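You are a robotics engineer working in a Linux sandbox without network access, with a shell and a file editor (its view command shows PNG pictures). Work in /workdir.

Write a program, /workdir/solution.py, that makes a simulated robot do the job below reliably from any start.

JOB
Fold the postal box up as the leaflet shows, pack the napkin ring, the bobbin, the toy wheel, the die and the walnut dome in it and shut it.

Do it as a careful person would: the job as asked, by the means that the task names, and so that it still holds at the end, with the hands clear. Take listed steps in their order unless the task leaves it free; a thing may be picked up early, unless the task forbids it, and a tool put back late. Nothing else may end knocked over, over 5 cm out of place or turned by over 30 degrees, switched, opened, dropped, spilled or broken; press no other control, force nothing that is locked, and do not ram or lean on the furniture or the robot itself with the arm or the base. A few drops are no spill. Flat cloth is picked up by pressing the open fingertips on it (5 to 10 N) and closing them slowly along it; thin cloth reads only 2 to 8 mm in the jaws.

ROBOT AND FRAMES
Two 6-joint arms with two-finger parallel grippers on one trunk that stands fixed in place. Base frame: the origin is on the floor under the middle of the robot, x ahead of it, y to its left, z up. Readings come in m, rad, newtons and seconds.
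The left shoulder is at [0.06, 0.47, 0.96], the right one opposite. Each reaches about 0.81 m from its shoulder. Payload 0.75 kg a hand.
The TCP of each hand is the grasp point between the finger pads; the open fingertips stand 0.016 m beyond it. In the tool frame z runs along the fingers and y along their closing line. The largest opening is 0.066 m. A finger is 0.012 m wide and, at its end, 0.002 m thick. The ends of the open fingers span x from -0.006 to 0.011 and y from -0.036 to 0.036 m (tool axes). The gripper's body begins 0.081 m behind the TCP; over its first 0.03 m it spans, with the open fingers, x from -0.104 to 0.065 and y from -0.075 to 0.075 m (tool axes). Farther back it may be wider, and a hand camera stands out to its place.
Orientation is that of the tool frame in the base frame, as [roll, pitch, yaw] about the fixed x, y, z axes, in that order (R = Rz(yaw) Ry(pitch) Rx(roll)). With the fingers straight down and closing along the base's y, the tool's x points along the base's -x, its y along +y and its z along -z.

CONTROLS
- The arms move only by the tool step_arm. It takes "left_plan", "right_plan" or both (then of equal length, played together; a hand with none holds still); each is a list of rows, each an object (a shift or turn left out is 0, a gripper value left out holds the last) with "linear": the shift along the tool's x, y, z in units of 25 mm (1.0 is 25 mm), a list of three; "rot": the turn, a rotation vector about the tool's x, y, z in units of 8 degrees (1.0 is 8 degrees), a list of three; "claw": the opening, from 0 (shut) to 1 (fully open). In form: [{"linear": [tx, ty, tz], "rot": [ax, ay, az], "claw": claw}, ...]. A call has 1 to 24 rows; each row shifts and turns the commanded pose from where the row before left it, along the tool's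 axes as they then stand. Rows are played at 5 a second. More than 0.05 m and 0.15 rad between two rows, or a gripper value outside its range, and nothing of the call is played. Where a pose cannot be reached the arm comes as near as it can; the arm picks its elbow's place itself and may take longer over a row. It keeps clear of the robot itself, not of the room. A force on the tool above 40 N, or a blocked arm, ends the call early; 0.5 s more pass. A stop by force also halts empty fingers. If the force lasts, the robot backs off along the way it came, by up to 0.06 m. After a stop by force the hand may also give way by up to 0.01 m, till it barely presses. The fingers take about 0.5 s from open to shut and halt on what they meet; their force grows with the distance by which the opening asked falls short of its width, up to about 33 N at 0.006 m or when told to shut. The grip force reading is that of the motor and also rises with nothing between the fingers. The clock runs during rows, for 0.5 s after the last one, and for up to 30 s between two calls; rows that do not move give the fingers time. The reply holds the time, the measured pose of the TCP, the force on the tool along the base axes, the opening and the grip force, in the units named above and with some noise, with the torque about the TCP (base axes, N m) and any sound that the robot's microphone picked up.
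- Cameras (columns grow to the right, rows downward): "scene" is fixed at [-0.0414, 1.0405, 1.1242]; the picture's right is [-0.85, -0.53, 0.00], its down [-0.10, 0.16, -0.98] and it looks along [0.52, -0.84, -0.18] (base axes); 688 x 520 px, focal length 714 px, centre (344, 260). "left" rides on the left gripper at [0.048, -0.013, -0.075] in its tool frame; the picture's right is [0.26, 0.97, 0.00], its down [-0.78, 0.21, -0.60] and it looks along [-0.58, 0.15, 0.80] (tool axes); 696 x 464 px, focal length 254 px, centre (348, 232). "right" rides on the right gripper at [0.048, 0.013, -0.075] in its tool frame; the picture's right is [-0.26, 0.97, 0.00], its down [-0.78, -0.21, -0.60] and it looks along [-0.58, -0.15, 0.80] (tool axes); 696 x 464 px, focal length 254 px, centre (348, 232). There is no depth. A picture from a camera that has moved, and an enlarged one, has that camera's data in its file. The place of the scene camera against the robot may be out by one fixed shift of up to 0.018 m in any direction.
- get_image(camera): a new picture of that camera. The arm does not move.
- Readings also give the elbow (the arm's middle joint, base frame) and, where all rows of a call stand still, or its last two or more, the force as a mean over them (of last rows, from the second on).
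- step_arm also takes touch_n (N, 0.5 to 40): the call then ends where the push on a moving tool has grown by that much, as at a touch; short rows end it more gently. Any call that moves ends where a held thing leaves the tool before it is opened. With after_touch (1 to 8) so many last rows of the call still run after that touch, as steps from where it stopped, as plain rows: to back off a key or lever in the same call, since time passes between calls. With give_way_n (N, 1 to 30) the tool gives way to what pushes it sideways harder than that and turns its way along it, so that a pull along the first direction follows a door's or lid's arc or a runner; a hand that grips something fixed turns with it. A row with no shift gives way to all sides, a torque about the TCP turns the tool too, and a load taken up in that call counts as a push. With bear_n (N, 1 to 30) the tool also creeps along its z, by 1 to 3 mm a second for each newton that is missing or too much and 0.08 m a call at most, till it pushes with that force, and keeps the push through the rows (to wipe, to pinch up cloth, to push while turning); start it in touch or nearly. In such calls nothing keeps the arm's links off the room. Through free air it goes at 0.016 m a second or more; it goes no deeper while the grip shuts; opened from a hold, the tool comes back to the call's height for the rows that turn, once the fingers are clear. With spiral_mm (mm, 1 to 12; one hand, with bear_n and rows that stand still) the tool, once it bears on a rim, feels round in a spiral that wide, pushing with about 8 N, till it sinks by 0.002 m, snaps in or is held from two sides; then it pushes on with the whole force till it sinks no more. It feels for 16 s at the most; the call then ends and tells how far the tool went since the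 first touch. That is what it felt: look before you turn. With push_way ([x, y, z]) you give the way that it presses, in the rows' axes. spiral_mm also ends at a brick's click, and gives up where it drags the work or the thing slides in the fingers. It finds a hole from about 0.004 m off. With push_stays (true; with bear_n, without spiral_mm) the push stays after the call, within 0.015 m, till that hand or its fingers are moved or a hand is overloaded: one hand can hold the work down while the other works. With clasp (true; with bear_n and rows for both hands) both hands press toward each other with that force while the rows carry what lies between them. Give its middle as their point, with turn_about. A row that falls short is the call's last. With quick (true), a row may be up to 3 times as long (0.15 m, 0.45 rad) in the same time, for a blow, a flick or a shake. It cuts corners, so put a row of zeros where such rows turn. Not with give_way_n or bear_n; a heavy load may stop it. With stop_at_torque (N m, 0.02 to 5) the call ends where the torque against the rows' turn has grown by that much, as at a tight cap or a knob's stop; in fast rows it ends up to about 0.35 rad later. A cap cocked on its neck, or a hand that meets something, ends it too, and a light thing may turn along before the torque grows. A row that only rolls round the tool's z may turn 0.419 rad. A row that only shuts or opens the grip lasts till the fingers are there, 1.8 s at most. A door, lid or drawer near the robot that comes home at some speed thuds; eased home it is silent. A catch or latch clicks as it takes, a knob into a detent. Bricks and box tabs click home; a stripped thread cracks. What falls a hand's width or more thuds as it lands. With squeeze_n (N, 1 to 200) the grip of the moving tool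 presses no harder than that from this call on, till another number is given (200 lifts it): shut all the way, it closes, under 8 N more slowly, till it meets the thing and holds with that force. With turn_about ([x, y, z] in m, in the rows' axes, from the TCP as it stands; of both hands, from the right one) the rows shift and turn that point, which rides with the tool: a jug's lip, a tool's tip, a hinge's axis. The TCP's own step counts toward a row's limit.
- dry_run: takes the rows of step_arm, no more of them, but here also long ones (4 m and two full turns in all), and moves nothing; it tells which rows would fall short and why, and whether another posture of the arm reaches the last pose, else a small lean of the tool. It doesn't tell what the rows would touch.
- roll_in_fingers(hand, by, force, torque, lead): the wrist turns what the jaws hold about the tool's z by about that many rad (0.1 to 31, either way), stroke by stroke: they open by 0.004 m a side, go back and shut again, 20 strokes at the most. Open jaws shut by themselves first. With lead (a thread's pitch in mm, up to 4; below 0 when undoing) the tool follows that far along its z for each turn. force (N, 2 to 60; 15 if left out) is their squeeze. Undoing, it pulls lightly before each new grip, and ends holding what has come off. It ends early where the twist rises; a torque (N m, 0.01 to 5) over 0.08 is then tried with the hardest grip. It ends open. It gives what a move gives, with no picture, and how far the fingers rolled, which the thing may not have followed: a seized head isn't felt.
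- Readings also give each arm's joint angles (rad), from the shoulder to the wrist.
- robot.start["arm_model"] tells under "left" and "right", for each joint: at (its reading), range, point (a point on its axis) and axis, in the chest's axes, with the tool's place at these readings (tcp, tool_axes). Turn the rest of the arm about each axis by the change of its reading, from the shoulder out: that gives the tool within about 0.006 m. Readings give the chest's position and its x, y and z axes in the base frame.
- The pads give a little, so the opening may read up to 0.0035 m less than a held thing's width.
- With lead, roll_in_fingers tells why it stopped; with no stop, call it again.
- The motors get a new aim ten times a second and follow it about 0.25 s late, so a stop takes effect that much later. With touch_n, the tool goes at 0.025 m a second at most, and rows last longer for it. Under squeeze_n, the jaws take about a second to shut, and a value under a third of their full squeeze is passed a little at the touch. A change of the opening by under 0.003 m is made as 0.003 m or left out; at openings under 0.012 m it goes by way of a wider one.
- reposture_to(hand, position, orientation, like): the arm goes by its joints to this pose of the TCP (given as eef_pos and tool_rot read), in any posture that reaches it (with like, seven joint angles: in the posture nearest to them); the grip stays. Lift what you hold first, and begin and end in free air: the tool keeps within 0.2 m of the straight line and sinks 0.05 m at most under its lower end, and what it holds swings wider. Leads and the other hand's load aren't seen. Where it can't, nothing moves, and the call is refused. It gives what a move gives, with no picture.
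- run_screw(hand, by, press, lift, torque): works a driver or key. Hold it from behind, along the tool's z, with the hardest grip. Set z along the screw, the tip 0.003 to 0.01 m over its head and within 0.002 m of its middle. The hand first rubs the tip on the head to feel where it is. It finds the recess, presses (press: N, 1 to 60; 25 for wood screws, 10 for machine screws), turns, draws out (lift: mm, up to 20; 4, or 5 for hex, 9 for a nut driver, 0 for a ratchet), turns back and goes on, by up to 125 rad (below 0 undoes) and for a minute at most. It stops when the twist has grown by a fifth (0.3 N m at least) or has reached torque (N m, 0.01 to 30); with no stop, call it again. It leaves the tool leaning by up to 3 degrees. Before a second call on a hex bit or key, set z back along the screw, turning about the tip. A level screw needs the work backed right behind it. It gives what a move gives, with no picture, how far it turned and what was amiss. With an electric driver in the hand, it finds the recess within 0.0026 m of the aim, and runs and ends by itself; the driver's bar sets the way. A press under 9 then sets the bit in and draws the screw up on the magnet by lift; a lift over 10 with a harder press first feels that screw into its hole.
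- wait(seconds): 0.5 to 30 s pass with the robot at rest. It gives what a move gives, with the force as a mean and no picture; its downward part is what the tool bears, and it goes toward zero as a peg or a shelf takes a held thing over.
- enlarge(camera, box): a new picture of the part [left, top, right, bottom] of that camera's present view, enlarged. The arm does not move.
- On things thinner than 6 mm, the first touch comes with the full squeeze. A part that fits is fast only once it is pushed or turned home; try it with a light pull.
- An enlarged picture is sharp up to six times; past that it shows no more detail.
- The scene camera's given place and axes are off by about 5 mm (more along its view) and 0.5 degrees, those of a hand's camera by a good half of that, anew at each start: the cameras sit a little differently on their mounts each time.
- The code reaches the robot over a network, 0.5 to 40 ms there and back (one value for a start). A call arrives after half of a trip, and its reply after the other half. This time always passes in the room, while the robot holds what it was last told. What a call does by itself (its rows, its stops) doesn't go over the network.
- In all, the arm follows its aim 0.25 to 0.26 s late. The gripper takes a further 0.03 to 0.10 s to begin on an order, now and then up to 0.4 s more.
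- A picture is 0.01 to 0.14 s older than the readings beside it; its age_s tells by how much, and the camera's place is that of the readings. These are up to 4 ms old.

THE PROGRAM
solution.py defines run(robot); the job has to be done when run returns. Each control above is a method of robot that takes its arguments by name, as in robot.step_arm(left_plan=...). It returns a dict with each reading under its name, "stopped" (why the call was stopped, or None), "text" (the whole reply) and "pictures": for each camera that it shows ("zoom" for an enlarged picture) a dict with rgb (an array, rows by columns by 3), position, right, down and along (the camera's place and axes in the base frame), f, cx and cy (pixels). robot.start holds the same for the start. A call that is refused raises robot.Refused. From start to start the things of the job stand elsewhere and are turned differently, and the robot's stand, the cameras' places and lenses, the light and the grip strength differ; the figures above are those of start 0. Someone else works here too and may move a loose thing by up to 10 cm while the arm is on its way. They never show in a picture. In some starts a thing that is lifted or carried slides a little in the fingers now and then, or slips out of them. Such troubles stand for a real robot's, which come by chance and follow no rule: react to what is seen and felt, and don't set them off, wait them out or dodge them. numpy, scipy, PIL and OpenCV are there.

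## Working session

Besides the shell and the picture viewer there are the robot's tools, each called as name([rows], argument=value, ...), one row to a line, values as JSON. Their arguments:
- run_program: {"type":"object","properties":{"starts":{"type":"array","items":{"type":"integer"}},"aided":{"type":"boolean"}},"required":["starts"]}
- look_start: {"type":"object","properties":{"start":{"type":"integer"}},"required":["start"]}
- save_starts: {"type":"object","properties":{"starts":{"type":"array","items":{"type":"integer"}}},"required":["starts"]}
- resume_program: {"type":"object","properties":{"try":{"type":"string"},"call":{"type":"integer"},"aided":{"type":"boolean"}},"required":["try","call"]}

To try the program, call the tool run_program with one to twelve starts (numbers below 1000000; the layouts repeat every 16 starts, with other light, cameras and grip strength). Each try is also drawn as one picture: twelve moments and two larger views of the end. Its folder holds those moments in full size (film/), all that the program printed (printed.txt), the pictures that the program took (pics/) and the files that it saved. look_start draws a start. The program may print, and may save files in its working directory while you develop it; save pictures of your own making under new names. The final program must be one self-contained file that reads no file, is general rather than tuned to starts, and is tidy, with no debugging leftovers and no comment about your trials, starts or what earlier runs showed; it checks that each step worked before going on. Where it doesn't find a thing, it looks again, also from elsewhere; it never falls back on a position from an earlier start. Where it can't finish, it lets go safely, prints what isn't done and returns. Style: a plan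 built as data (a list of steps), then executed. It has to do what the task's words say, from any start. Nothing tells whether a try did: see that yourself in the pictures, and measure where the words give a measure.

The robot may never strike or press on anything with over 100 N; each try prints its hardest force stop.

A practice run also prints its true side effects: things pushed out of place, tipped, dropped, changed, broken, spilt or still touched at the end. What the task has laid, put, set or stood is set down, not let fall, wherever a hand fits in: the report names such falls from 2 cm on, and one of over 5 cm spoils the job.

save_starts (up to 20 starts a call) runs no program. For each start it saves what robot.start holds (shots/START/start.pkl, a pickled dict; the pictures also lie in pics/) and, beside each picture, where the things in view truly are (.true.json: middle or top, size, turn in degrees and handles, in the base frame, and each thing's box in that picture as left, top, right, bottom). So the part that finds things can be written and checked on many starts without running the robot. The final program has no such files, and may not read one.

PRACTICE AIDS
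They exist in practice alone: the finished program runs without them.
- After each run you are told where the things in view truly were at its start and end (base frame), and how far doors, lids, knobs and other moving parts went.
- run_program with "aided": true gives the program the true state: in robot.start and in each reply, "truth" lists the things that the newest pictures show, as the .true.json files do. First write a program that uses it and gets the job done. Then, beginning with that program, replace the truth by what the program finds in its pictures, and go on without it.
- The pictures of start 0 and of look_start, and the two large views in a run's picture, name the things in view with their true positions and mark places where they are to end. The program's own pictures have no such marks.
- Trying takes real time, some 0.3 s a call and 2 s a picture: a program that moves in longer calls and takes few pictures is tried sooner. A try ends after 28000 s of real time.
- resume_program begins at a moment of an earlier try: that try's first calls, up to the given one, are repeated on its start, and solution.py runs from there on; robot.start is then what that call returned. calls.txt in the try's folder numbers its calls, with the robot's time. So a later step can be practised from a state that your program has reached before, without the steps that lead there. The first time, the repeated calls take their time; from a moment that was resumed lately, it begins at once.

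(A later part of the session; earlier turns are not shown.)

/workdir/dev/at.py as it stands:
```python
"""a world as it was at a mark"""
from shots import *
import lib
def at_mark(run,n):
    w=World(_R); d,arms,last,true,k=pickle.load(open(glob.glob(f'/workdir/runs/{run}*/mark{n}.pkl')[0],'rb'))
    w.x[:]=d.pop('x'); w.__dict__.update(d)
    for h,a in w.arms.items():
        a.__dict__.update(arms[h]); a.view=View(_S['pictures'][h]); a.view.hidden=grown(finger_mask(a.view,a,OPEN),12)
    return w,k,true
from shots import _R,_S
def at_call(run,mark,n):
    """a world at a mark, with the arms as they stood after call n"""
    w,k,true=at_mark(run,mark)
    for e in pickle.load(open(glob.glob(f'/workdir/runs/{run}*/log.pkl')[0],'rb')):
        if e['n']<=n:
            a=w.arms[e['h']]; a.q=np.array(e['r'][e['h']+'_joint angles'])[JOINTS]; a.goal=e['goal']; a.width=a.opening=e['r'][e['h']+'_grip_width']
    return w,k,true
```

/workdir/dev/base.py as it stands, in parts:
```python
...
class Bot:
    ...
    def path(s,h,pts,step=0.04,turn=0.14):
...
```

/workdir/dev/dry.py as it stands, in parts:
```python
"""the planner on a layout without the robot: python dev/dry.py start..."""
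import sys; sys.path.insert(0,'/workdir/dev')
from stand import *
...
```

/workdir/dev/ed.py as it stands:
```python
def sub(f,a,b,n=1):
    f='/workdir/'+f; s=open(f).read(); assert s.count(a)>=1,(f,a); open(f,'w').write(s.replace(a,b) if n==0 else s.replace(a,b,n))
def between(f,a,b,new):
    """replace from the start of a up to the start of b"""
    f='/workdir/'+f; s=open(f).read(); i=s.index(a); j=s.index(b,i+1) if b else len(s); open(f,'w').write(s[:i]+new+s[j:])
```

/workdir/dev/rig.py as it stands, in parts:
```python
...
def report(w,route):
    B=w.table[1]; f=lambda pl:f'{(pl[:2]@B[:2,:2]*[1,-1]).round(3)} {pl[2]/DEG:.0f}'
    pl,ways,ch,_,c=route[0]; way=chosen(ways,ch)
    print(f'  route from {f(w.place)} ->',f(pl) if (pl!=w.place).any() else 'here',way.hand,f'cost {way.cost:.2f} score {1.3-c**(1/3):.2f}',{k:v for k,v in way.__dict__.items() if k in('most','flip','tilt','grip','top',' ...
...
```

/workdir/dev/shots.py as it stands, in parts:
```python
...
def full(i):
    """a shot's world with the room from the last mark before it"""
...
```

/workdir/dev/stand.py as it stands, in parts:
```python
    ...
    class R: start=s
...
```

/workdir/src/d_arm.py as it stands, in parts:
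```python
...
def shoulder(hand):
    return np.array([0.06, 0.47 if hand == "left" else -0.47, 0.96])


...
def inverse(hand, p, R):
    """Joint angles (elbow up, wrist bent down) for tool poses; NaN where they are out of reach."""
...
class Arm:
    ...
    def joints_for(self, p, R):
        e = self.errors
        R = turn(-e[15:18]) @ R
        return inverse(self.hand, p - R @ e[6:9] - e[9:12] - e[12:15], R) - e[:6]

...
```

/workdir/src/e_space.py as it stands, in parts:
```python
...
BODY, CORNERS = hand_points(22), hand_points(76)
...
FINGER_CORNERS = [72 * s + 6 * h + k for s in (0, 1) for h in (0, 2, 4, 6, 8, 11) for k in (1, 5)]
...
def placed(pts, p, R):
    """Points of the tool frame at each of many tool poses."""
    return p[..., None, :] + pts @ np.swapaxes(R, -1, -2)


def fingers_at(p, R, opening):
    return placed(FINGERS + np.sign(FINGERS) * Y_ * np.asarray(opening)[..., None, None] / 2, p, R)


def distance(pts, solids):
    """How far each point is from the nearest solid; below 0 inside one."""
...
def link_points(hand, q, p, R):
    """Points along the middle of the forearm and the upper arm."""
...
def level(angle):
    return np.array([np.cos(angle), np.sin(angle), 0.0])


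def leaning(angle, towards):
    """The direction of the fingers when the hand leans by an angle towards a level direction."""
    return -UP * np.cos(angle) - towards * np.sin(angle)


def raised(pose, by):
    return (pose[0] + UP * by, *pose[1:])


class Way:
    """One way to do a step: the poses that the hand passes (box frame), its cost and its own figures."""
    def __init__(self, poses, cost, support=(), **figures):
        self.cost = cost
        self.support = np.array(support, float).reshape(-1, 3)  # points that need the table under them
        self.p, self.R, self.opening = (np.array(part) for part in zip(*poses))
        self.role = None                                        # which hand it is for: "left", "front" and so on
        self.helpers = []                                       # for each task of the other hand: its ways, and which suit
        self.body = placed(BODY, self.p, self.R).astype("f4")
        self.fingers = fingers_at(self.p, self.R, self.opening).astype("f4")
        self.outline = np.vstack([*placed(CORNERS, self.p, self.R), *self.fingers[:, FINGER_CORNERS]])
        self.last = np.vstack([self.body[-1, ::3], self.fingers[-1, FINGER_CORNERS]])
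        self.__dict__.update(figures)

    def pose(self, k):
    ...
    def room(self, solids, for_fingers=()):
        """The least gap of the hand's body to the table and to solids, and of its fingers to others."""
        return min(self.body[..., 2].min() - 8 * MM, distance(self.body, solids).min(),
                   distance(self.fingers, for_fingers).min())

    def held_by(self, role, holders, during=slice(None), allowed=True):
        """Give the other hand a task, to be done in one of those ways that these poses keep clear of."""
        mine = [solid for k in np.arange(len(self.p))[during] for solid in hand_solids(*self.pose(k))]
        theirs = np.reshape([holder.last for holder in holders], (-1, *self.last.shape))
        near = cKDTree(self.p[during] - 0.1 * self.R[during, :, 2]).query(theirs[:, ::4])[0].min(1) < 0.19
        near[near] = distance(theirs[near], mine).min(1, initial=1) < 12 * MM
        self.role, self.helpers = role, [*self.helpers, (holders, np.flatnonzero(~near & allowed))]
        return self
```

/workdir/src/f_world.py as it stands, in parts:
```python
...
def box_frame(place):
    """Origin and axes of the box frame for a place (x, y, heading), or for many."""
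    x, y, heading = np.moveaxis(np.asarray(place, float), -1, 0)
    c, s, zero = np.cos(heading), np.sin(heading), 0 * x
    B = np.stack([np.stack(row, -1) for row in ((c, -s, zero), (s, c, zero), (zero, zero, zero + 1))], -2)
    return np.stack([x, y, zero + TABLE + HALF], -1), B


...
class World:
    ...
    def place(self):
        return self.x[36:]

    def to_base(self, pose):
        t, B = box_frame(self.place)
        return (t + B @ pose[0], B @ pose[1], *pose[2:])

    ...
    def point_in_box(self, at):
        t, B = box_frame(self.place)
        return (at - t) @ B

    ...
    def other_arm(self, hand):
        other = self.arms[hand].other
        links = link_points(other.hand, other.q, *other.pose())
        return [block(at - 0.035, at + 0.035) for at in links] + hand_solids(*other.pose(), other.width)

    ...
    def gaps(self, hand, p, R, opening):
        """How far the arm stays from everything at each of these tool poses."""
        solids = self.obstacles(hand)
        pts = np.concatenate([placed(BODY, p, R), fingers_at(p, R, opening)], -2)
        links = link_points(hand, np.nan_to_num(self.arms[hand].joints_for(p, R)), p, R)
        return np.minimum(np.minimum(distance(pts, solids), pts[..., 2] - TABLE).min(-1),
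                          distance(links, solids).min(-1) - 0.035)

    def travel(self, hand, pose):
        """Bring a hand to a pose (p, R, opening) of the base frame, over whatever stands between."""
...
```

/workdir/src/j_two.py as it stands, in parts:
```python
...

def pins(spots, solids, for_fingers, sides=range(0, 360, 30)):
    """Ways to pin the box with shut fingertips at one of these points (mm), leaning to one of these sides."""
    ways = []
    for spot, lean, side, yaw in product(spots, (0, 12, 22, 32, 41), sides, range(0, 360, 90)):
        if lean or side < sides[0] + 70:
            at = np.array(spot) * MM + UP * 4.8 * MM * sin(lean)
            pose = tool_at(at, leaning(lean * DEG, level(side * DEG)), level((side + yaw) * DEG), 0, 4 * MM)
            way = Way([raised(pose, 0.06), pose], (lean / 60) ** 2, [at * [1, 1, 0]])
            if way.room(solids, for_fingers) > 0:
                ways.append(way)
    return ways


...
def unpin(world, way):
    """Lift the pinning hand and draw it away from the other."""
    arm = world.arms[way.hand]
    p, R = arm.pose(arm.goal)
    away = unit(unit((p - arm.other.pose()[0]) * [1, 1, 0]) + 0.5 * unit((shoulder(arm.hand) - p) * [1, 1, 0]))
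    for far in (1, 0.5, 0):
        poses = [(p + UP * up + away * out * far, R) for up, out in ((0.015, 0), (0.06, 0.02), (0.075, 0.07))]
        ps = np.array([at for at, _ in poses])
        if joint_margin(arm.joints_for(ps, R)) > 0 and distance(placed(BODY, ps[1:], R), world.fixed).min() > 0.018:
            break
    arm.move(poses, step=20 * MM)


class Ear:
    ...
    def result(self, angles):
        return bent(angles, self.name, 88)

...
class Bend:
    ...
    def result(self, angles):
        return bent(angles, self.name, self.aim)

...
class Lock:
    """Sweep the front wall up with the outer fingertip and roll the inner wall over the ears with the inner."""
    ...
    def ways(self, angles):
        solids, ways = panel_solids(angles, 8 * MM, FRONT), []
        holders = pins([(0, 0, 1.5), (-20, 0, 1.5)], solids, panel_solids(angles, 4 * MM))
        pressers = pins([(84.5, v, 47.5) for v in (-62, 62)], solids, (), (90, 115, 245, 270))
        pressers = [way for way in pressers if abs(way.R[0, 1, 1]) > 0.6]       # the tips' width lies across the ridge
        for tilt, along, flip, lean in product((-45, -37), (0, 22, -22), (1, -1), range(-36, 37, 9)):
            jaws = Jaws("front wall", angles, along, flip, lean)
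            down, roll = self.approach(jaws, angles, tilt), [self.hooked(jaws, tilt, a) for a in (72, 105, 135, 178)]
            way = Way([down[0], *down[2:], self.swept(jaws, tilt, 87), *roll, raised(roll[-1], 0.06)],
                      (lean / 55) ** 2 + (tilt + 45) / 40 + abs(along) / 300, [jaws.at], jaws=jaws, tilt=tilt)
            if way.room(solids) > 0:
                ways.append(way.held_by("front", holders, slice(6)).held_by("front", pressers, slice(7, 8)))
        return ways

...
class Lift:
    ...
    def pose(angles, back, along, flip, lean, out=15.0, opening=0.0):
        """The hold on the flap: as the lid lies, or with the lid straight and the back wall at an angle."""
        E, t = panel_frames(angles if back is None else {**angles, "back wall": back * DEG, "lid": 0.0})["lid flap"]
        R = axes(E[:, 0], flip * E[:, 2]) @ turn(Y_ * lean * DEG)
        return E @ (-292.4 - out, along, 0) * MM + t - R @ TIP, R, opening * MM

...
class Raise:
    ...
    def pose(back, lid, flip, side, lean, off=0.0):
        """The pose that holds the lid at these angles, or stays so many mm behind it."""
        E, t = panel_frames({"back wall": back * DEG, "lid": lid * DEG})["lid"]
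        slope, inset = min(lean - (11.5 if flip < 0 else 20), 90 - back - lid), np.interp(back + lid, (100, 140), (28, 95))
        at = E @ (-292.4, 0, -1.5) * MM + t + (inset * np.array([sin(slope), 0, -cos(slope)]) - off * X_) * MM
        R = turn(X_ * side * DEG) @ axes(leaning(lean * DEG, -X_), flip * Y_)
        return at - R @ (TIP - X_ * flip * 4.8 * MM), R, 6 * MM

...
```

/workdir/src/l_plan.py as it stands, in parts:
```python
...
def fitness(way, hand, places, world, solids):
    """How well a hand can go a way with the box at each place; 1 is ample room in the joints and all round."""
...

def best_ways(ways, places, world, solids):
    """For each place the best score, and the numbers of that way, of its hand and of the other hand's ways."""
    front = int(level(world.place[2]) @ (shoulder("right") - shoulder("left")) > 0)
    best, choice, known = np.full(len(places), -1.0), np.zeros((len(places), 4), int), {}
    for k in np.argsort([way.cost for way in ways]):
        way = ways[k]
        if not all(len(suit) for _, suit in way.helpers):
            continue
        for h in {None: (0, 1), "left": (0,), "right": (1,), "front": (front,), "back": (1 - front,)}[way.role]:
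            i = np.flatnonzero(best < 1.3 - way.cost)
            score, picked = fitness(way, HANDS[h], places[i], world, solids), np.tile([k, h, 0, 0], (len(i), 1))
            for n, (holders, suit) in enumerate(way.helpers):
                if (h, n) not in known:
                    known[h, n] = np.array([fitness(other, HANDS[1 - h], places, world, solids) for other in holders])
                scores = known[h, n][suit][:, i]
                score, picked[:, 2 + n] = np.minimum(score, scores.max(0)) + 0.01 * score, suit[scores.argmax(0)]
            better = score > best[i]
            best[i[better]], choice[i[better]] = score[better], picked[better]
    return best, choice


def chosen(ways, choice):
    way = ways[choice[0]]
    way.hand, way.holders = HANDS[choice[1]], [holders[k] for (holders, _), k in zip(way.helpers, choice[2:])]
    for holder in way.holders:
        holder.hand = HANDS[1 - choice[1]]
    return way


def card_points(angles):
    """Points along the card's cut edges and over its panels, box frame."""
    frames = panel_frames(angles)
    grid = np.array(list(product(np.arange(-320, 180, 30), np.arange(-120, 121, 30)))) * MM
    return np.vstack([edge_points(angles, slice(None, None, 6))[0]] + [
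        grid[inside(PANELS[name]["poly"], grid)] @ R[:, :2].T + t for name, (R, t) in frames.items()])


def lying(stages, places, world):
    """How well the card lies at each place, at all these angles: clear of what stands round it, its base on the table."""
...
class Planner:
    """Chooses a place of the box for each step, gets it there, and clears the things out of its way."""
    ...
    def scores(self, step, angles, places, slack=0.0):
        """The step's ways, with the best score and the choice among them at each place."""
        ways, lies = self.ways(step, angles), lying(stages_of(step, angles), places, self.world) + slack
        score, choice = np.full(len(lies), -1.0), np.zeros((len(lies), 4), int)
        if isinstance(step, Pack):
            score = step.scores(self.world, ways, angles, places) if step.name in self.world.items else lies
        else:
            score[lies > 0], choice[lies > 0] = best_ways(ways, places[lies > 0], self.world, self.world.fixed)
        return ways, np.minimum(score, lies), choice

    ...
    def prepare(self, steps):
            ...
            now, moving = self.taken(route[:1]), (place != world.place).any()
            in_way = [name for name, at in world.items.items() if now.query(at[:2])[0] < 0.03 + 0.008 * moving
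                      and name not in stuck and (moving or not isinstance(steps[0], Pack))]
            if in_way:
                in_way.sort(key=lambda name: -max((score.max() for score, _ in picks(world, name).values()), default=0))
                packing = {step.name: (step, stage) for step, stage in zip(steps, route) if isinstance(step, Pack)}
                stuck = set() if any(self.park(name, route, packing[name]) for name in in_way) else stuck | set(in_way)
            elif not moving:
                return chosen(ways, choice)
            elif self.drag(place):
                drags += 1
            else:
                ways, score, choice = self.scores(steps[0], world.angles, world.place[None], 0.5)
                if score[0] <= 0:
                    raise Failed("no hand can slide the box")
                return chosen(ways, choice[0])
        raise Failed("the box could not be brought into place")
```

```bash
cd /workdir && cat src/i_fold.py src/k_items.py
```

```text
# ---------------------------------------------------------------- folding a panel with one hand
# One fingertip pins the card beside the crease while the other takes the panel's edge up and over.
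# Figures here are in mm and degrees.

LEVERS = {"side": 43, "wing": 35, "flap": 34, "inner wall": 43.5}


def sin(degrees):
    return np.sin(degrees * DEG)


def cos(degrees):
    return np.cos(degrees * DEG)


def bend(angles, name):
    """How far a panel is folded. The inner wall's two creases count as one."""
    return (angles[name] + (name == "inner wall") * angles["wall top"]) / DEG


def bent(angles, name, degrees):
    if name == "inner wall":
        return {**angles, name: degrees * DEG / 2, "wall top": degrees * DEG / 2}
    return {**angles, name: degrees * DEG}


def springs_back(name, peak):
    """The angle that a panel comes to rest at after being folded so far."""
    return 0.585 * (peak - (28 if name == "inner wall" else 14)) + 3


def jaw_gap(length, angle, pin, tilt):
    """The opening at which the outer finger touches the panel, the inner tip being so far from the crease."""
    along, normal = np.array([cos(angle), sin(angle)]), np.array([sin(angle), -cos(angle)])
    pts = np.r_[np.linspace(0, length, 200)[:, None] * along + 1.5 * normal, [length * along - 1.5 * normal]]
    across, up = ((pts - (-pin, 1.5)) @ [[cos(tilt), -sin(tilt)], [sin(tilt), cos(tilt)]]).T
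    return np.max((across - np.tan(5.5 * DEG) * up)[up >= 0], initial=0)


def following(length, pin, start, first_tilt, tilt):
    """The panel's angle while its edge keeps its place on the tilting finger."""
    up = length * sin(start - first_tilt) + pin * (sin(tilt) - sin(first_tilt))
    return tilt + np.arcsin(np.clip(up / length, -1, 1)) / DEG


def prying(length, pin, start, first_tilt, most):
    """The tilts that lift the edge till closing the fingers can take over."""
    tilts = [first_tilt]
    while tilts[-1] < most and (len(tilts) < 3 or following(length, pin, start, first_tilt, tilts[-1]) - tilts[-1] < 38):
        tilts.append(min(most, tilts[-1] + min(1 + 0.25 * (tilts[-1] - first_tilt), 3)))
    return tilts[1:]


def rolling(length, pin, tilt, angle, end, most):
    """Pairs of tilt and panel angle that roll the panel over, so that the outer tip at last keeps its place on it."""
    def on_arc(a):
        return np.arctan2(lever * sin(a), pin + lever * cos(a)) / DEG

    lever = np.clip(pin * sin(most), 0.6 * length, 0.77 * length)
    top = min(most, on_arc(np.arange(90, 180)).max())
    angles = np.linspace(angle, end, int(max((top - tilt) / 3.5, (end - angle) / 7)) + 2)[1:]
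    ramp = tilt + (top - tilt) * np.minimum((angles - angle) / max(min(end, top + 70) - angle, 25), 1)
    return np.column_stack([np.where(angles > 125, np.minimum(ramp, on_arc(angles)), ramp), angles])


class Jaws:
    """Poses of a hand that closes across a crease. Places are given outwards and upwards from the crease."""

    def __init__(self, name, angles, along, flip, lean):
        two = name == "inner wall"
        at, self.out, self.up, self.axis = crease("wall top" if two else name, angles)
        self.at = at + (self.axis * along + self.out * 3.5 * two) * MM
        self.flip, self.lean = flip, lean

    def inner(self, tilt, opening, out, up=None):
        T = turn(self.axis * tilt * DEG)
        R = axes(T @ -self.up, self.flip * (T @ self.out)) @ turn(Y_ * self.lean * DEG)
        up = (1.5 + max(0, 2 * sin(tilt)) if up is None else up) + 4.8 * abs(sin(self.lean))
        return self.at + (self.out * out + self.up * up) * MM - R @ (TIP - Y_ * self.flip * opening * MM / 2), R, opening * MM

    def outer(self, tilt, opening, out, up=-1.5):
        return self.inner(tilt, opening, out - opening * cos(tilt), up - opening * sin(tilt))

    def landed(self, world, arm):
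        """The same jaws at the place along the crease where the hand has come down."""
        jaws = copy(self)
        jaws.at = self.at + self.axis * ((world.point_in_box(arm.tip()) - self.at) @ self.axis)
        return jaws

    def tip(self, world, arm, finger):
        """Where the inner (-1) or outer (1) fingertip is."""
        at = (world.point_in_box(arm.tip(finger * self.flip)) - self.at) / MM
        return at @ self.out, at @ self.up - 4.8 * abs(sin(self.lean))


class Fold:
    """One stroke, repeated if need be, that leaves a panel resting at no less than an angle."""

    tries = 5

    def __init__(self, name, least, aim, exact=False):
        self.name, self.least, self.aim, self.exact = name, least, aim, exact
        self.length = next(length for kind, length in LEVERS.items() if kind in name)
        self.what = f"fold the {name} to {least} degrees"
        self.panels = ["wall top"] * (name == "inner wall") + [name]
        self.stiff = exact and "side" in name                   # its ears meet the flat walls, so it needs a long lever
        self.extra = 0.0                                        # what the last stroke fell short by
        self.squeeze = 17 + (43 - min(self.length, 43)) / 4     # too little drops the edge, too much slides the card

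    def done(self, world):
        return bend(world.angles, self.name) >= self.least

    def result(self, angles):
        return self.left_at(angles, self.aim)

    def left_at(self, angles, degrees):
        """The card's angles after a stroke. The flat walls bend a side's ears back as it goes over."""
        ears = {NAMES[k]: -13 * DEG for k in CARRIED[self.name][1:] if self.stiff}
        return bent({**angles, **ears}, self.name, max(degrees, bend(angles, self.name)))

    def reach(self, start):
        """Where the outer tip passes the edge and comes down, the opening, the first tilt and the stroke's last angle."""
        passing = self.length * cos(start) + 4 + 2 * sin(start)
        out = passing - 4 * self.stiff
        opening = 66 if self.stiff else min(66, out + self.length + 2)
        end = 150 if self.stiff else 180 if opening - out > 0.85 * self.length else 135
        if self.exact:
            end = min(end, (self.aim + self.extra - springs_back(self.name, 0)) / 0.585 + 4)
        return passing, out, opening, -np.arcsin(3 / opening) / DEG, end

    def ways(self, angles):
        start = bend(angles, self.name)
        passing, out, opening, first, end = self.reach(start)
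        pin, ways = opening - out, []
        others = panel_solids(angles, 8 * MM, [NAMES[k] for k in CARRIED[self.name]])
        near = panel_solids(angles, 3 * MM, [NAMES[k] for k in CARRIED[self.name]] + ["wall top"])
        rims = edge_points(angles, ~np.isin(EDGE_PANEL, CARRIED[self.name]))[0]
        tilts = (44, 39, 34) if start < 50 else (40, 35, 30) if self.stiff else (35, 30)
        places = (0,) if "wall" in self.name else (0, 25, -25)
        for most, along, flip, lean in product(tilts, places, (1, -1), (0, 10, -10, 20, -20, 30, -30)):
            jaws = Jaws(self.name, angles, along, flip, lean)
            last = min(end, most + 90)
            poses = [jaws.outer(first, opening, passing, 60), jaws.outer(first, opening, out),
                     jaws.inner(most * 0.6, opening - 10, -pin), jaws.inner(most, jaw_gap(self.length, last, pin, most), -pin)]
            gap = min(distance(rims, hand_solids(*pose)[:len(HAND_BLOCKS)]).min() for pose in poses[1:]) / MM
            cost = (abs(lean) / 40) ** 2 + abs(along) / 250 + (tilts[0] - most) / 35 + max(0, 12 - gap) / 40
            way = Way(poses, cost, [jaws.at, jaws.at - jaws.out * pin * MM], jaws=jaws, most=most)
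            if gap > 6 and way.room(others, near) > 0:
                ways.append(way)
        return ways

    def do(self, world, way):
        arm, jaws, length = world.arms[way.hand], way.jaws, self.length
        passing, out, opening, tilt, end = self.reach(bend(world.angles, self.name))
        world.travel(arm.hand, world.to_base(jaws.outer(tilt, opening, passing, 60)))
        world.look(arm.hand, self.panels)
        start = angle = bend(world.angles, self.name)
        if self.done(world):
            return
        passing, out, opening, tilt, end = self.reach(start)
        landing = world.to_base((jaws.at + jaws.out * out * MM, np.eye(3)))[0]
        under = 4 * (start < 10 and distance(landing, [world.table]) > 14 * MM)     # beyond the table's edge
        tilt -= np.arcsin(under / opening) / DEG
        finger = -jaws.flip * (1 if under else 0.4)
        pose = world.to_base(jaws.outer(tilt, opening, out, -1.5 - under))
        arm.move([world.to_base(jaws.outer(tilt, opening, passing, 30)), raised(pose, 12 * MM)], free=True)
        arm.settle(*raised(pose, 9 * MM)[:2], tries=1)
        arm.move([pose], step=3 * MM, rest=0)
        arm.bear(pose, 11, finger, (1,))
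        jaws, opening = jaws.landed(world, arm), arm.width / MM
        pin = -jaws.tip(world, arm, -1)[0]
        note(world, arm, "touch")
        pose, arm.opening = world.to_base(jaws.inner(tilt, opening, -pin)), arm.width
        if start - tilt < 38:
            pose = world.to_base(jaws.inner(tilt, min(opening - 3.1, jaw_gap(length, start, pin, tilt) + 1), -pin))
            arm.press([pose], 11, finger, squeeze_n=8)
            arm.boost = min(arm.boost, 3)
        arm.bear(pose, 26 if start - tilt < 38 else 20, finger, (0.8, 1))
        note(world, arm, "down")
        pin = -jaws.tip(world, arm, -1)[0]
        inner = -pin
        if start - tilt < 38:
            tilt, angle, pin, inner = self.pry(world, arm, jaws, start, tilt, pin, way.most)
        if angle - tilt > 33:
            tilt, angle = self.roll(world, arm, jaws, tilt, angle, pin, inner, end, way.most)
        opening, inner = min(66, arm.width / MM + 8), jaws.tip(world, arm, -1)[0]
        arm.opening = arm.width + MM
        arm.press([world.to_base(jaws.inner(tilt, opening, inner))], 12, -jaws.flip)
        arm.move([world.to_base(jaws.inner(tilt, opening, inner, 10)), world.to_base(jaws.inner(0, 66, inner, 60))],
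                 step=10 * MM, spin=5 * DEG)
        world.angles = self.left_at(world.angles, springs_back(self.name, angle))
        world.disturbed()
        was = world.to_base((jaws.at, np.eye(3)))[0]
        world.inspect(arm.hand, self.panels)
        if angle < 45:
            self.squeeze += 3 if (world.point_in_box(was) - jaws.at) @ jaws.out < 3 * MM else -2
        if start > 50:
            self.extra = np.clip(self.extra + self.aim - bend(world.angles, self.name), 0, 12)

    def pry(self, world, arm, jaws, start, first, pin, most):
        """Pinch the edge lightly and tilt the hand about the inner tip."""
        def gap(t):
            return jaw_gap(self.length, following(self.length, pin, start, first, t), pin, t)

        squeeze, tilt = self.squeeze - 0.3 * (start - first), first
        arm.grip((gap(first) - 10) * MM, squeeze_n=squeeze)
        for _ in range(3):
            if arm.squeeze < 0.6 * squeeze:
                arm.grip(arm.opening)
        inner, inwards = jaws.tip(world, arm, -1)[0], -box_frame(world.place)[1] @ jaws.out
        pin += np.clip(arm.width / MM - gap(first) + 1.5, -8, 0)
        tilts = prying(self.length, pin, start, first, most)
        for part in np.array_split(tilts, max(1, len(tilts) // 3)):
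            off = arm.width / MM - gap(tilt)
            shut = min(arm.opening, (gap(part[-1]) + off - 6) * MM)
            shut = arm.opening if arm.opening - shut < 0.1 * MM else min(shut, arm.opening - 3.1 * MM)
            arm.play([(arm.joints_for(*world.to_base(jaws.inner(t, gap(t) + off, inner))[:2]), shut, 28, -jaws.flip,
                       inwards * np.interp(t - first, (0, 3, 8, 28), (0, 6, 6, 4))) for t in part],
                     squeeze_n=max(4, squeeze - 0.5 * max(0, part.mean() - 8)))
            arm.adapt(28)
            tilt = part[-1]
            note(world, arm, f"pry {tilt:.0f} {gap(tilt) + off:.1f}", 2)
            if arm.width / MM - gap(tilt) - off < -4:
                break
        return tilt, following(self.length, pin, start, first, tilt), pin, inner

    def roll(self, world, arm, jaws, tilt, angle, pin, inner, end, most):
        """Close the fingers to take the panel over, then let it come back slowly."""
        def at(t, a, tight=1.5):
            gap = min(66, jaw_gap(self.length, a, pin, t))
            return *world.to_base(jaws.inner(t, gap - tight / 2, inner))[:2], max(gap - tight, 0) * MM

        angles = np.arange(angle, max(end, angle + 1))
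        angle = angles[np.argmin([abs(jaw_gap(self.length, a, pin, tilt) - arm.width / MM) for a in angles])]
        arm.opening, path, passed = arm.width, rolling(self.length, pin, tilt, angle, max(end, angle + 1), most), []
        for part in np.array_split(path, (len(path) + 3) // 4):
            arm.press([at(*step) for step in part], 21, -jaws.flip, squeeze_n=12, spin=5 * DEG)
            passed += list(part)
            note(world, arm, f"roll {part[-1][0]:.0f} {part[-1][1]:.0f} {arm.opening / MM:.1f}", 2)
            if arm.width - arm.opening > 5 * MM:
                break
        peak, arm.opening = passed[-1][1], arm.width
        if self.stiff and peak > 140:
            peak = self.crush(world, arm, jaws, passed[-1][0])
        loose = max(max(t for t, _ in passed) + 35, springs_back(self.name, peak) + 8)
        back = [step for step in passed[::-1] if step[1] > loose][1::2]
        back.append((back[-1][0] if back else passed[-1][0], min(loose, peak)))
        arm.press([at(*step, 0) for step in back], 15, -jaws.flip, spin=6 * DEG, step=8 * MM)
        return back[-1][0], peak

    def crush(self, world, arm, jaws, tilt):
        """Bear on the panel with the outer fingertip alone. Gives the angle that it goes to."""
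        out, up = jaws.tip(world, arm, 1)
        pose = world.to_base(jaws.outer(tilt - 12, arm.width / MM, out - 1.5, up - 3))
        arm.boost = 0.0
        for force in (20, 25 + self.extra / 3, 28 + self.extra / 3, 28 + self.extra / 3):
            if arm.force[2] < 28:
                arm.press([pose], force, jaws.flip, squeeze_n=22, spin=6.5 * DEG)
                arm.boost = min(arm.boost, 3)
                note(world, arm, "crush")
        out, up = jaws.tip(world, arm, 1)
        return np.arctan2(up - 3, out) / DEG


# ---------------------------------------------------------------- carrying the things

GRIPS = {"napkin ring": (15, 7), "bobbin": (28, 10), "toy wheel": (12, 5), "die": (17, 7),
         "walnut dome": (10, 3)}                                # height of the hold and the tips' way past it, mm
LEANS = (0, 12, -12, 24, -24, 34, -34, 42, -42, 49, -49)
YAWS = np.arange(0, 360, 15) * DEG


def holding(name, at, lean, yaws, floor=TABLE):
    """Tool poses that hold a thing standing at a place, closing along each of the yaws."""
    R = box_frame(np.outer(yaws, UP))[1] @ axes(-UP, X_) @ turn(Y_ * lean * DEG)
    height, past = np.array(GRIPS[name]) * MM
    return np.asarray(at)[..., None, :2] @ np.eye(2, 3) + UP * (floor + height) + R @ (UP * past - TIP), R


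def hovering(p, R):
    """Where the tool waits over a hold, with the thing in its camera's sight."""
    return p + UP * 0.04 - R[..., 2] * 0.025


def hold_scores(world, hand, name, at, lean, yaws, opening, floor=TABLE, card=True):
    """How well a hand can hold a thing at a place, at each yaw; 1 is ample."""
    p, R = holding(name, at, lean, yaws, floor)
    p, R = np.stack([p, hovering(p, R)], 1), np.stack([R, R], 1)
    q = world.arms[hand].joints_for(p, R)
    score = np.minimum(joint_margin(q) / 0.12, 1.3)
    i = np.flatnonzero(score > 0)
    if len(i):
        solids = world.obstacles(hand, but=name, arms=False, thick=HALF * card)
        gaps = [distance(placed(BODY, p[i], R[i]), solids) / 0.02, distance(fingers_at(p[i], R[i], opening), solids) / 0.006,
                (distance(link_points(hand, q[i], p[i], R[i]), solids) - 0.035) / 0.02,
                (placed(CORNERS, p[i], R[i])[..., 2] - TABLE) / 0.02]
        score[i] = np.min([score[i], *(gap.min((1, 2)) for gap in gaps)], 0)
    return score - (lean / 75) ** 2


def pick_yaws(world, name):
    """The ways in which the fingers may close on a thing, and what each costs. They set a die square by themselves."""
    if name != "die":
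        return YAWS, 0
    askew = np.tile([0, 8, -8, 16, -16], 4)
    return world.items[name][2] + (np.repeat(range(0, 360, 90), 5) + askew) * DEG, (askew / 28) ** 2


def picks(world, name, card=True):
    """The scores and yaws of each hand and lean that can pick a thing up."""
    found, (yaws, cost) = {}, pick_yaws(world, name)
    for hand, lean in product(HANDS, LEANS):
        opening = min(OPEN, ITEMS[name][0] * MM + 0.022)
        score = hold_scores(world, hand, name, world.items[name], lean, yaws, opening, card=card) - cost
        if score.max() > 0:
            found[hand, lean] = score, yaws
    return found


def transport(world, name, options, to, floor=TABLE):
    """The best (score, hand, lean, yaw at the thing, yaw at the place) to bring a thing to a place."""
    best = (0, None)
    for (hand, lean), (first, yaws) in options.items():
        if first.max() > best[0]:
            second = hold_scores(world, hand, name, to, lean, YAWS, ITEMS[name][0] * MM + 0.008, floor)
            arm = world.arms[hand]
            (pa, Ra), (pb, Rb) = holding(name, world.items[name], lean, yaws), holding(name, to, lean, YAWS)
            qa, qb = np.nan_to_num(arm.joints_for(pa, Ra)), np.nan_to_num(arm.joints_for(pb, Rb))
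            far = 0.1 * np.abs(qa[:, None] - qb).max(2) + 0.02 * np.abs(qa - arm.goal).max(1)[:, None]
            score = np.minimum(first[:, None], second) / (1 + far)
            for i, j in zip(*np.unravel_index(np.argsort(-score, None)[:4], score.shape)):
                if score[i, j] > best[0] and world.passage(hand, name, (pa[i], Ra[i]), (pb[j], Rb[j]), 0.05 * (floor > TABLE)):
                    best = score[i, j], hand, lean, yaws[i], YAWS[j]
    return best if best[1] else None


def carry(world, name, to, slot=None):
    """Bring a thing to a place on the table, or to a slot in the box. If that fails, it is set down where it was."""
    width, floor = ITEMS[name][0] * MM, TABLE + 2 * HALF * (slot is not None)
    choice = transport(world, name, picks(world, name), to, floor)
    if choice is None:
        raise Failed(f"no hand can bring the {name} there")
    _, hand, lean, yaw, last_yaw = choice
    arm, was, low = world.arms[hand], world.items[name].copy(), 0.0

    def pose(at, yaw, level_of, up=0.0):
        p, R = holding(name, at, lean, [yaw], level_of)
        return p[0] + UP * (up + low), R[0]

    def set_down(at, yaw, level_of):
        arm.move([pose(at, yaw, level_of, 12 * MM)], free=True)
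        arm.move([pose(at, yaw, level_of, -MM)], step=3 * MM)
        arm.load = None
        arm.grip(min(OPEN, arm.width + 0.009), squeeze_n=200)
        world.items[name] = np.r_[at[:2], yaw]
        if world.boxed(at):
            world.packed[name] = world.items.pop(name)
        p, R = pose(at, yaw, level_of)
        arm.move([(p + UP * 0.035, R), (hovering(p, R), R)], step=10 * MM)
        note(world, arm, "left " + name, 2)

    world.rest(arm.other.hand)
    p, R = pose(was, yaw, TABLE)
    world.travel(hand, (hovering(p, R), R, OPEN))
    spot(world, hand, name)
    at = world.items[name]
    if np.linalg.norm((at - was)[:2]) > 15 * MM:
        raise Moved(f"the {name} has moved")
    if name == "die":
        askew = wrap(4 * (at[2] - yaw)) / 4
        yaw += askew - np.clip(askew, -16 * DEG, 16 * DEG)
    arm.move([(*pose(at, yaw, TABLE, 0.03), min(OPEN, width + 0.022))], free=True)
    arm.move([pose(at, yaw, TABLE)], free=True)
    arm.grip(0, squeeze_n=18)
    note(world, arm, "took " + name, 2)
    if not width - 14 * MM < arm.width < width + 6 * MM:
        raise Failed(f"the {name} is not in the fingers")
    low, arm.load = arm.pose()[0][2] - pose(at, yaw, TABLE)[0][2], (name, arm.width)
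    try:
        world.ferry(hand, name, pose(at, yaw, TABLE), pose(to, last_yaw, TABLE), 0.05 * (slot is not None))
        if slot is not None:
            heading = world.place[2]
            world.look(hand, held=[body + arm.tip() * UP - UP * (TABLE + GRIPS[name][0] * MM) for body in item_bodies(name, arm.tip())])
            to, last_yaw = world.to_base((np.r_[slot, 0], np.eye(3)))[0], last_yaw + world.place[2] - heading
        set_down(to, last_yaw, floor)
    except Failed:
        if name in world.items:
            world.items[name] = np.r_[arm.tip()[:2], 0]
        if arm.load:
            arm.opening, (p, R) = 0.0, arm.pose()
            arm.move([(p * [1, 1, 0] + UP * pose(at, yaw, TABLE, 0.062)[0][2], R)])
            world.ferry(hand, name, raised(arm.pose(), -0.062), pose(at, yaw, TABLE), 0)
            set_down(at, yaw, TABLE)
        raise
    return hand


class Pack:
    """Set a thing down in the box. The things stand like the five on a die, so the fingers fit between them."""

    tries, panels = 5, ()
    SLOTS = {"napkin ring": (-38, -34), "bobbin": (-3, 0), "toy wheel": (-38, 34), "die": (32, -34), "walnut dome": (32, 34)}

    def __init__(self, name):
        self.name, self.what, self.slot = name, f"pack the {name}", np.array(self.SLOTS[name]) * MM
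        self.known, self.relays = {}, list(product(HANDS, HANDS))   # which hand may leave the thing for which

    def done(self, world):
        return self.name in world.packed

    def result(self, angles):
        return angles

    def ways(self, angles):
        before = list(self.SLOTS.items())[:list(ITEMS).index(self.name)]
        walls, ways = panel_solids(angles, 2.5 * MM), []
        others = walls + [item_solid(name, np.array(slot) * MM, HALF) for name, slot in before]
        for lean in LEANS:
            for pose in zip(*holding(self.name, self.slot, lean, YAWS[::2], HALF), [(ITEMS[self.name][0] + 8) * MM] * 12):
                ways.append(Way([raised(pose, 0.06), pose], (lean / 70) ** 2, [(*self.slot, 0)], lean=lean))
        return [way for way in ways if way.room(walls) > 6 * MM and way.room((), others) > MM]

    def fetching(self, world, angles, places):
        """For each hand and lean, how well the thing can be picked up with the box at each place."""
        (t, B), walls, scores = box_frame(places), panel_solids(angles, HALF), {}
        near = np.flatnonzero(np.linalg.norm(places[:, :2] - world.items[self.name][:2], axis=1) < 0.34)
        for key, (score, yaws) in picks(world, self.name, card=False).items():
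            best = np.argsort(-score)[:8]
            p, R = holding(self.name, world.items[self.name], key[1], yaws[best])
            pts = np.concatenate([placed(CORNERS, p, R), fingers_at(p, R, OPEN)[:, FINGER_CORNERS]], 1)
            gaps = distance((pts[:, None] - t[near, None]) @ B[near], walls).min(2)
            scores[key] = np.full(len(places), score.max())
            scores[key][near] = np.minimum(score[best, None], gaps / 0.02 - 0.3).max(0)
        return scores

    def scores(self, world, ways, angles, places):
        """How well the thing can be packed with the box at each place: in one go, or by taking it anew on the way."""
        def put():
            return {(hand, lean): np.max([fitness(way, hand, places, world, world.fixed) for way in ways if way.lean == lean], 0)
                    for hand in HANDS for lean in {way.lean for way in ways}}

        puts = remembered(self.known, (places,), put)
        takes = remembered(self.known, (places, *world.items.values()), lambda: self.fetching(world, angles, places))
        none = [np.full(len(places), -1.0)]
        anew = [0.6 * np.minimum(np.max([takes[key] for key in takes if key[0] == first] + none, 0),
                                 np.max([puts[key] for key in puts if key[0] == second and abs(key[1]) < 30] + none, 0))
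                for first, second in self.relays]
        return np.max([np.minimum(takes[key], puts[key]) for key in takes if key in puts] + anew + none, 0)

    def do(self, world, way, planner):
        others = [world.point_in_box(np.r_[at[:2], 0])[:2] for at in world.packed.values()] + [(1, 1)]
        slots = np.array([self.SLOTS[self.name], *self.SLOTS.values(), *product(range(-50, 41, 5), range(-45, 46, 5))]) * MM
        slot = slots[np.minimum(cKDTree(others).query(slots)[0], 0.044).argmax()]
        to = world.to_base((np.r_[slot, 0], np.eye(3)))[0]
        if (transport(world, self.name, picks(world, self.name), to, TABLE + 2 * HALF) or [0])[0] < ENOUGH / 2:
            if not planner.bring_nearer(self.name, to):
                self.relays = [(hand, hand) for hand in HANDS] * (len(self.relays) > 2)
        carry(world, self.name, to, slot)
```

```bash
cd /workdir && cp -r src /tmp/src_bak_105 && python - <<'E'
import sys; sys.path.insert(0,'/workdir/dev')
from ed import *
# memory
sub('src/e_space.py','''        self.helpers = []                                       # for each task of the other hand: its ways, and which suit
        self.body = placed(BODY, self.p, self.R).astype("f4")
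        self.fingers = fingers_at(self.p, self.R, self.opening).astype("f4")
        self.outline = np.vstack([*placed(CORNERS, self.p, self.R), *self.fingers[:, FINGER_CORNERS]])
        self.last = np.vstack([self.body[-1, ::3], self.fingers[-1, FINGER_CORNERS]])
        self.__dict__.update(figures)
''','''        self.helpers = []                                       # the other hand's tasks: its ways, which suit, and when
        fingers = fingers_at(self.p, self.R, self.opening)[:, FINGER_CORNERS]
        self.outline = np.vstack([*placed(CORNERS, self.p, self.R), *fingers]).astype("f4")
        self.last = np.vstack([placed(BODY[::3], self.p[-1], self.R[-1]), fingers[-1]]).astype("f4")
        self.__dict__.update(figures)
''')
sub('src/e_space.py','''        return min(self.body[..., 2].min() - 8 * MM, distance(self.body, solids).min(),
                   distance(self.fingers, for_fingers).min())
''','''        body, fingers = placed(BODY, self.p, self.R), fingers_at(self.p, self.R, self.opening)
        return min(body[..., 2].min() - 8 * MM, distance(body, solids).min(), distance(fingers, for_fingers).min())
''')
sub('src/e_space.py','(holders, np.flatnonzero(~near & allowed))]','(holders, np.flatnonzero(~near & allowed), during)]')
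between('src/l_plan.py','def best_ways(','def card_points(','''def best_ways(ways, places, world, solids):
    """For each place the best score, and the numbers of that way and of its hand."""
    front = int(level(world.place[2]) @ (shoulder("right") - shoulder("left")) > 0)
    best, choice, known = np.full(len(places), -1.0), np.zeros((len(places), 2), int), {}
    for k in np.argsort([way.cost for way in ways]):
        way = ways[k]
        if not all(len(suit) for _, suit, _ in way.helpers):
            continue
        for h in {None: (0, 1), "left": (0,), "right": (1,), "front": (front,), "back": (1 - front,)}[way.role]:
            i = np.flatnonzero(best < 1.3 - way.cost)
            score = fitness(way, HANDS[h], places[i], world, solids)
            for n, (holders, suit, _) in enumerate(way.helpers):
                if (h, n) not in known:
                    known[h, n] = np.array([fitness(other, HANDS[1 - h], places, world, solids) for other in holders])
                score = np.minimum(score, known[h, n][suit][:, i].max(0)) + 0.01 * score
            better = score > best[i]
            best[i[better]], choice[i[better]] = score[better], (k, h)
    return best, choice


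def chosen(world, ways, choice):
    """The way with these numbers, and for each task of the other hand the best way that keeps clear of this arm."""
    def score(holder, links):
        fit = fitness(holder, other, world.place[None], world, world.fixed)[0]
        gap = cdist(placed(BODY, holder.p, holder.R).reshape(-1, 3), links.reshape(-1, 3)).min()
        return fit > 0, min(fit, (gap - 0.035) / 0.03 - holder.cost)

    way, other, (t, B) = ways[choice[0]], HANDS[1 - choice[1]], box_frame(world.place)
    way.hand, p, R = HANDS[choice[1]], placed(way.p, t, B), B @ way.R
    links = world.point_in_box(link_points(way.hand, inverse(way.hand, p, R), p, R))
    way.holders = [max((holders[k] for k in suit), key=lambda holder: score(holder, links[during]))
                   for holders, suit, during in way.helpers]
    for holder in way.holders:
        holder.hand = other
    return way


''')
sub('src/l_plan.py','np.zeros((len(lies), 4), int)','np.zeros((len(lies), 2), int)')
sub('src/l_plan.py','return chosen(ways, choice)','return chosen(world, ways, choice)')
sub('src/l_plan.py','return chosen(ways, choice[0])','return chosen(world, ways, choice[0])')
sub('dev/rig.py','way=chosen(ways,ch)','way=ways[ch[0]]; way.hand=HANDS[ch[1]]')
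# pressers come in from the side
sub('src/j_two.py','''def pins(spots, solids, for_fingers, sides=range(0, 360, 30)):
    """Ways to pin the box with shut fingertips at one of these points (mm), leaning to one of these sides."""''','''def pins(spots, solids, for_fingers, sides=range(0, 360, 30), slant=0):
    """Ways to pin the box with shut fingertips at one of these points (mm), leaning to and coming from one of these sides."""''')
sub('src/j_two.py','''            way = Way([raised(pose, 0.06), pose], (lean / 60) ** 2, [at * [1, 1, 0]])
''','''            first = pose[0] - 0.06 * leaning(slant * DEG, level(side * DEG)), *pose[1:]
            way = Way([first, pose], (lean / 60) ** 2, [at * [1, 1, 0]])
''')
sub('src/j_two.py','solids, (), (90, 115, 245, 270))','solids, (), (90, 115, 245, 270), 48)')
sub('src/j_two.py','''    for far in (1, 0.5, 0):
        poses = [(p + UP * up + away * out * far, R) for up, out in ((0.015, 0), (0.06, 0.02), (0.075, 0.07))]
''','''    back = box_frame(world.place)[1] @ (way.p[0] - way.p[1])
    for far in (1, 0.5, 0):
        poses = [(p + step, R) for step in (UP * 0.012, back + away * 0.02 * far, back + UP * 0.015 + away * 0.07 * far)]
''')
E
cat dev/ed.py; cat > /tmp/cl3.py <<'E'
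import sys; sys.path.insert(0,'/workdir/dev')
from at import *
w,k,true=at_mark('104_start14',588)
P=Planner(w); step=Lock()
ways,score,choice=P.scores(step,w.angles,w.place[None],.5); t0=time.time(); way=chosen(w,ways,choice[0]); pr=way.holders[1]
print(time.time()-t0,score,way.hand,way.jaws.at,way.jaws.flip,way.jaws.lean,pr.p,pr.R[1].round(2),len(way.helpers[1][1]))
print('holder',way.holders[0].R[1].round(2))
w,k,true=at_call('104_start14',588,618)
w.angles={**step.result(w.angles),"wall top": 48 * DEG, "inner wall": 120 * DEG}
arm=w.arms['right']; print('start',arm.pose()[0],arm.pose()[1].round(2), 'left',w.arms['left'].pose()[0],w.arms['left'].pose()[1].round(2), w.place)
def detail(p,R):
    q=arm.joints_for(p,R); o=w.other_arm('right'); pts=np.vstack([placed(BODY,p,R),fingers_at(p,R,.004)])
    return round(distance(pts,o[:9]).min()/MM),round(distance(pts,o[9:]).min()/MM),round(distance(link_points('right',q,p,R),o).min()/MM-35)
print([detail(*w.to_base(pr.pose(k))[:2]) for k in (0,1)])
def swing(corners,opening=None):
    corners=np.vstack([arm.goal,corners]); print(corners.round(2))
    qs=np.vstack([np.linspace(a,b,int(np.abs(b-a).max()/.06)+2) for a,b in zip(corners,corners[1:])])
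    print([detail(*arm.pose(q)) for q in qs]); p,R=map(np.array,zip(*map(arm.pose,qs))); print((w.gaps('right',p,R,.004)/MM).round())
arm.swing=swing
w.travel('right',w.to_base(pr.pose(0)))
E
OMP_NUM_THREADS=1 python /tmp/cl3.py
```

```text
def sub(f,a,b,n=1):
    f='/workdir/'+f; s=open(f).read(); assert s.count(a)>=1,(f,a); open(f,'w').write(s.replace(a,b) if n==0 else s.replace(a,b,n))
def between(f,a,b,new):
    """replace from the start of a up to the start of b"""
    f='/workdir/'+f; s=open(f).read(); i=s.index(a); j=s.index(b,i+1) if b else len(s); open(f,'w').write(s[:i]+new+s[j:])
0.033959388732910156 [0.83888339] left [ 0.0867 -0.022   0.    ] 1 0 [[0.0595804  0.1089332  0.10376022]
 [0.0784244  0.06852212 0.06361238]] [[ 0.91  0.36  0.22]
 [ 0.42 -0.77 -0.48]
 [-0.    0.53 -0.85]] 8
holder [[ 0.46 -0.87  0.19]
 [-0.8  -0.5  -0.32]
 [ 0.37  0.   -0.93]]
start [ 0.40130722 -0.07083216  0.95312024] [[ 0.88 -0.31  0.37]
 [-0.4  -0.89  0.21]
 [ 0.26 -0.33 -0.9 ]] left [0.50178249 0.10182271 0.77255869] [[-1.   -0.03 -0.01]
 [-0.03  1.    0.09]
 [ 0.01  0.09 -1.  ]] [0.48197245 0.02367724 1.61049309]
[(15, 55, 82), (12, 13, 44)]
[[ 0.92  0.34  1.52 -0.21  0.9  -1.7 ]
 [ 0.92  0.09  1.69 -0.21  0.96 -1.7 ]
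 [ 1.15  0.58  1.27 -0.47  0.91  2.54]
 [ 1.15  0.83  1.09 -0.47  0.85  2.54]]
[(71, 77, 129), (78, 88, 138), (88, 98, 148), (98, 109, 159), (109, 120, 169), (120, 131, 180), (120, 131, 180), (119, 130, 178), (116, 129, 176), (112, 126, 173), (108, 124, 171), (106, 122, 168), (106, 120, 166), (106, 118, 164), (106, 116, 161), (106, 114, 159), (106, 113, 157), (107, 111, 154), (107, 109, 152), (107, 108, 150), (104, 106, 147), (101, 105, 145), (98, 103, 145), (96, 102, 145), (93, 101, 145), (89, 100, 145), (88, 100, 145), (89, 99, 145), (87, 98, 146), (85, 97, 146), (81, 97, 146), (77, 96, 146), (75, 96, 146), (73, 95, 147), (72, 93, 147), (72, 92, 145), (74, 90, 143), (75, 90, 140), (76, 88, 138), (77, 88, 136), (76, 87, 134), (76, 87, 131), (75, 87, 129), (72, 87, 127), (68, 84, 125), (65, 83, 122), (63, 82, 120), (63, 80, 118), (64, 79, 116), (65, 78, 116), (66, 76, 117), (67, 75, 117), (68, 73, 118), (67, 72, 118), (66, 70, 119), (65, 70, 119), (63, 69, 120), (62, 68, 121), (59, 67, 121), (57, 66, 122), (56, 65, 122), (55, 64, 120), (54, 63, 118), (54, 63, 116), (53, 63, 114), (53, 63, 111), (51, 64, 109), (48, 64, 107), (46, 64, 105), (43, 65, 103), (40, 65, 101), (40, 65, 99), (41, 66, 97), (41, 66, 96), (42, 67, 97), (43, 67, 98), (44, 68, 99), (45, 68, 100), (45, 68, 100), (36, 65, 96), (28, 62, 93), (20, 59, 90), (13, 57, 87), (15, 55, 82)]
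[ 71.  78.  88.  98. 109. 120. 120. 119. 116. 112. 108. 106. 106. 106. 106. 106. 106. 107. 107. 107. 104. 101.  98.  96.  93.  89.  88.  89.  87.  85.  81.  77.  75.  73.  72.  72.  74.  75.  76.
  77.  76.  76.  75.  72.  68.  65.  63.  63.  64.  65.  66.  67.  68.  67.  66.  65.  63.  62.  59.  57.  56.  55.  54.  54.  53.  53.  51.  48.  46.  43.  40.  40.  41.  41.  42.  43.  44.  45.
  45.  36.  28.  20.  13.  15.]
```

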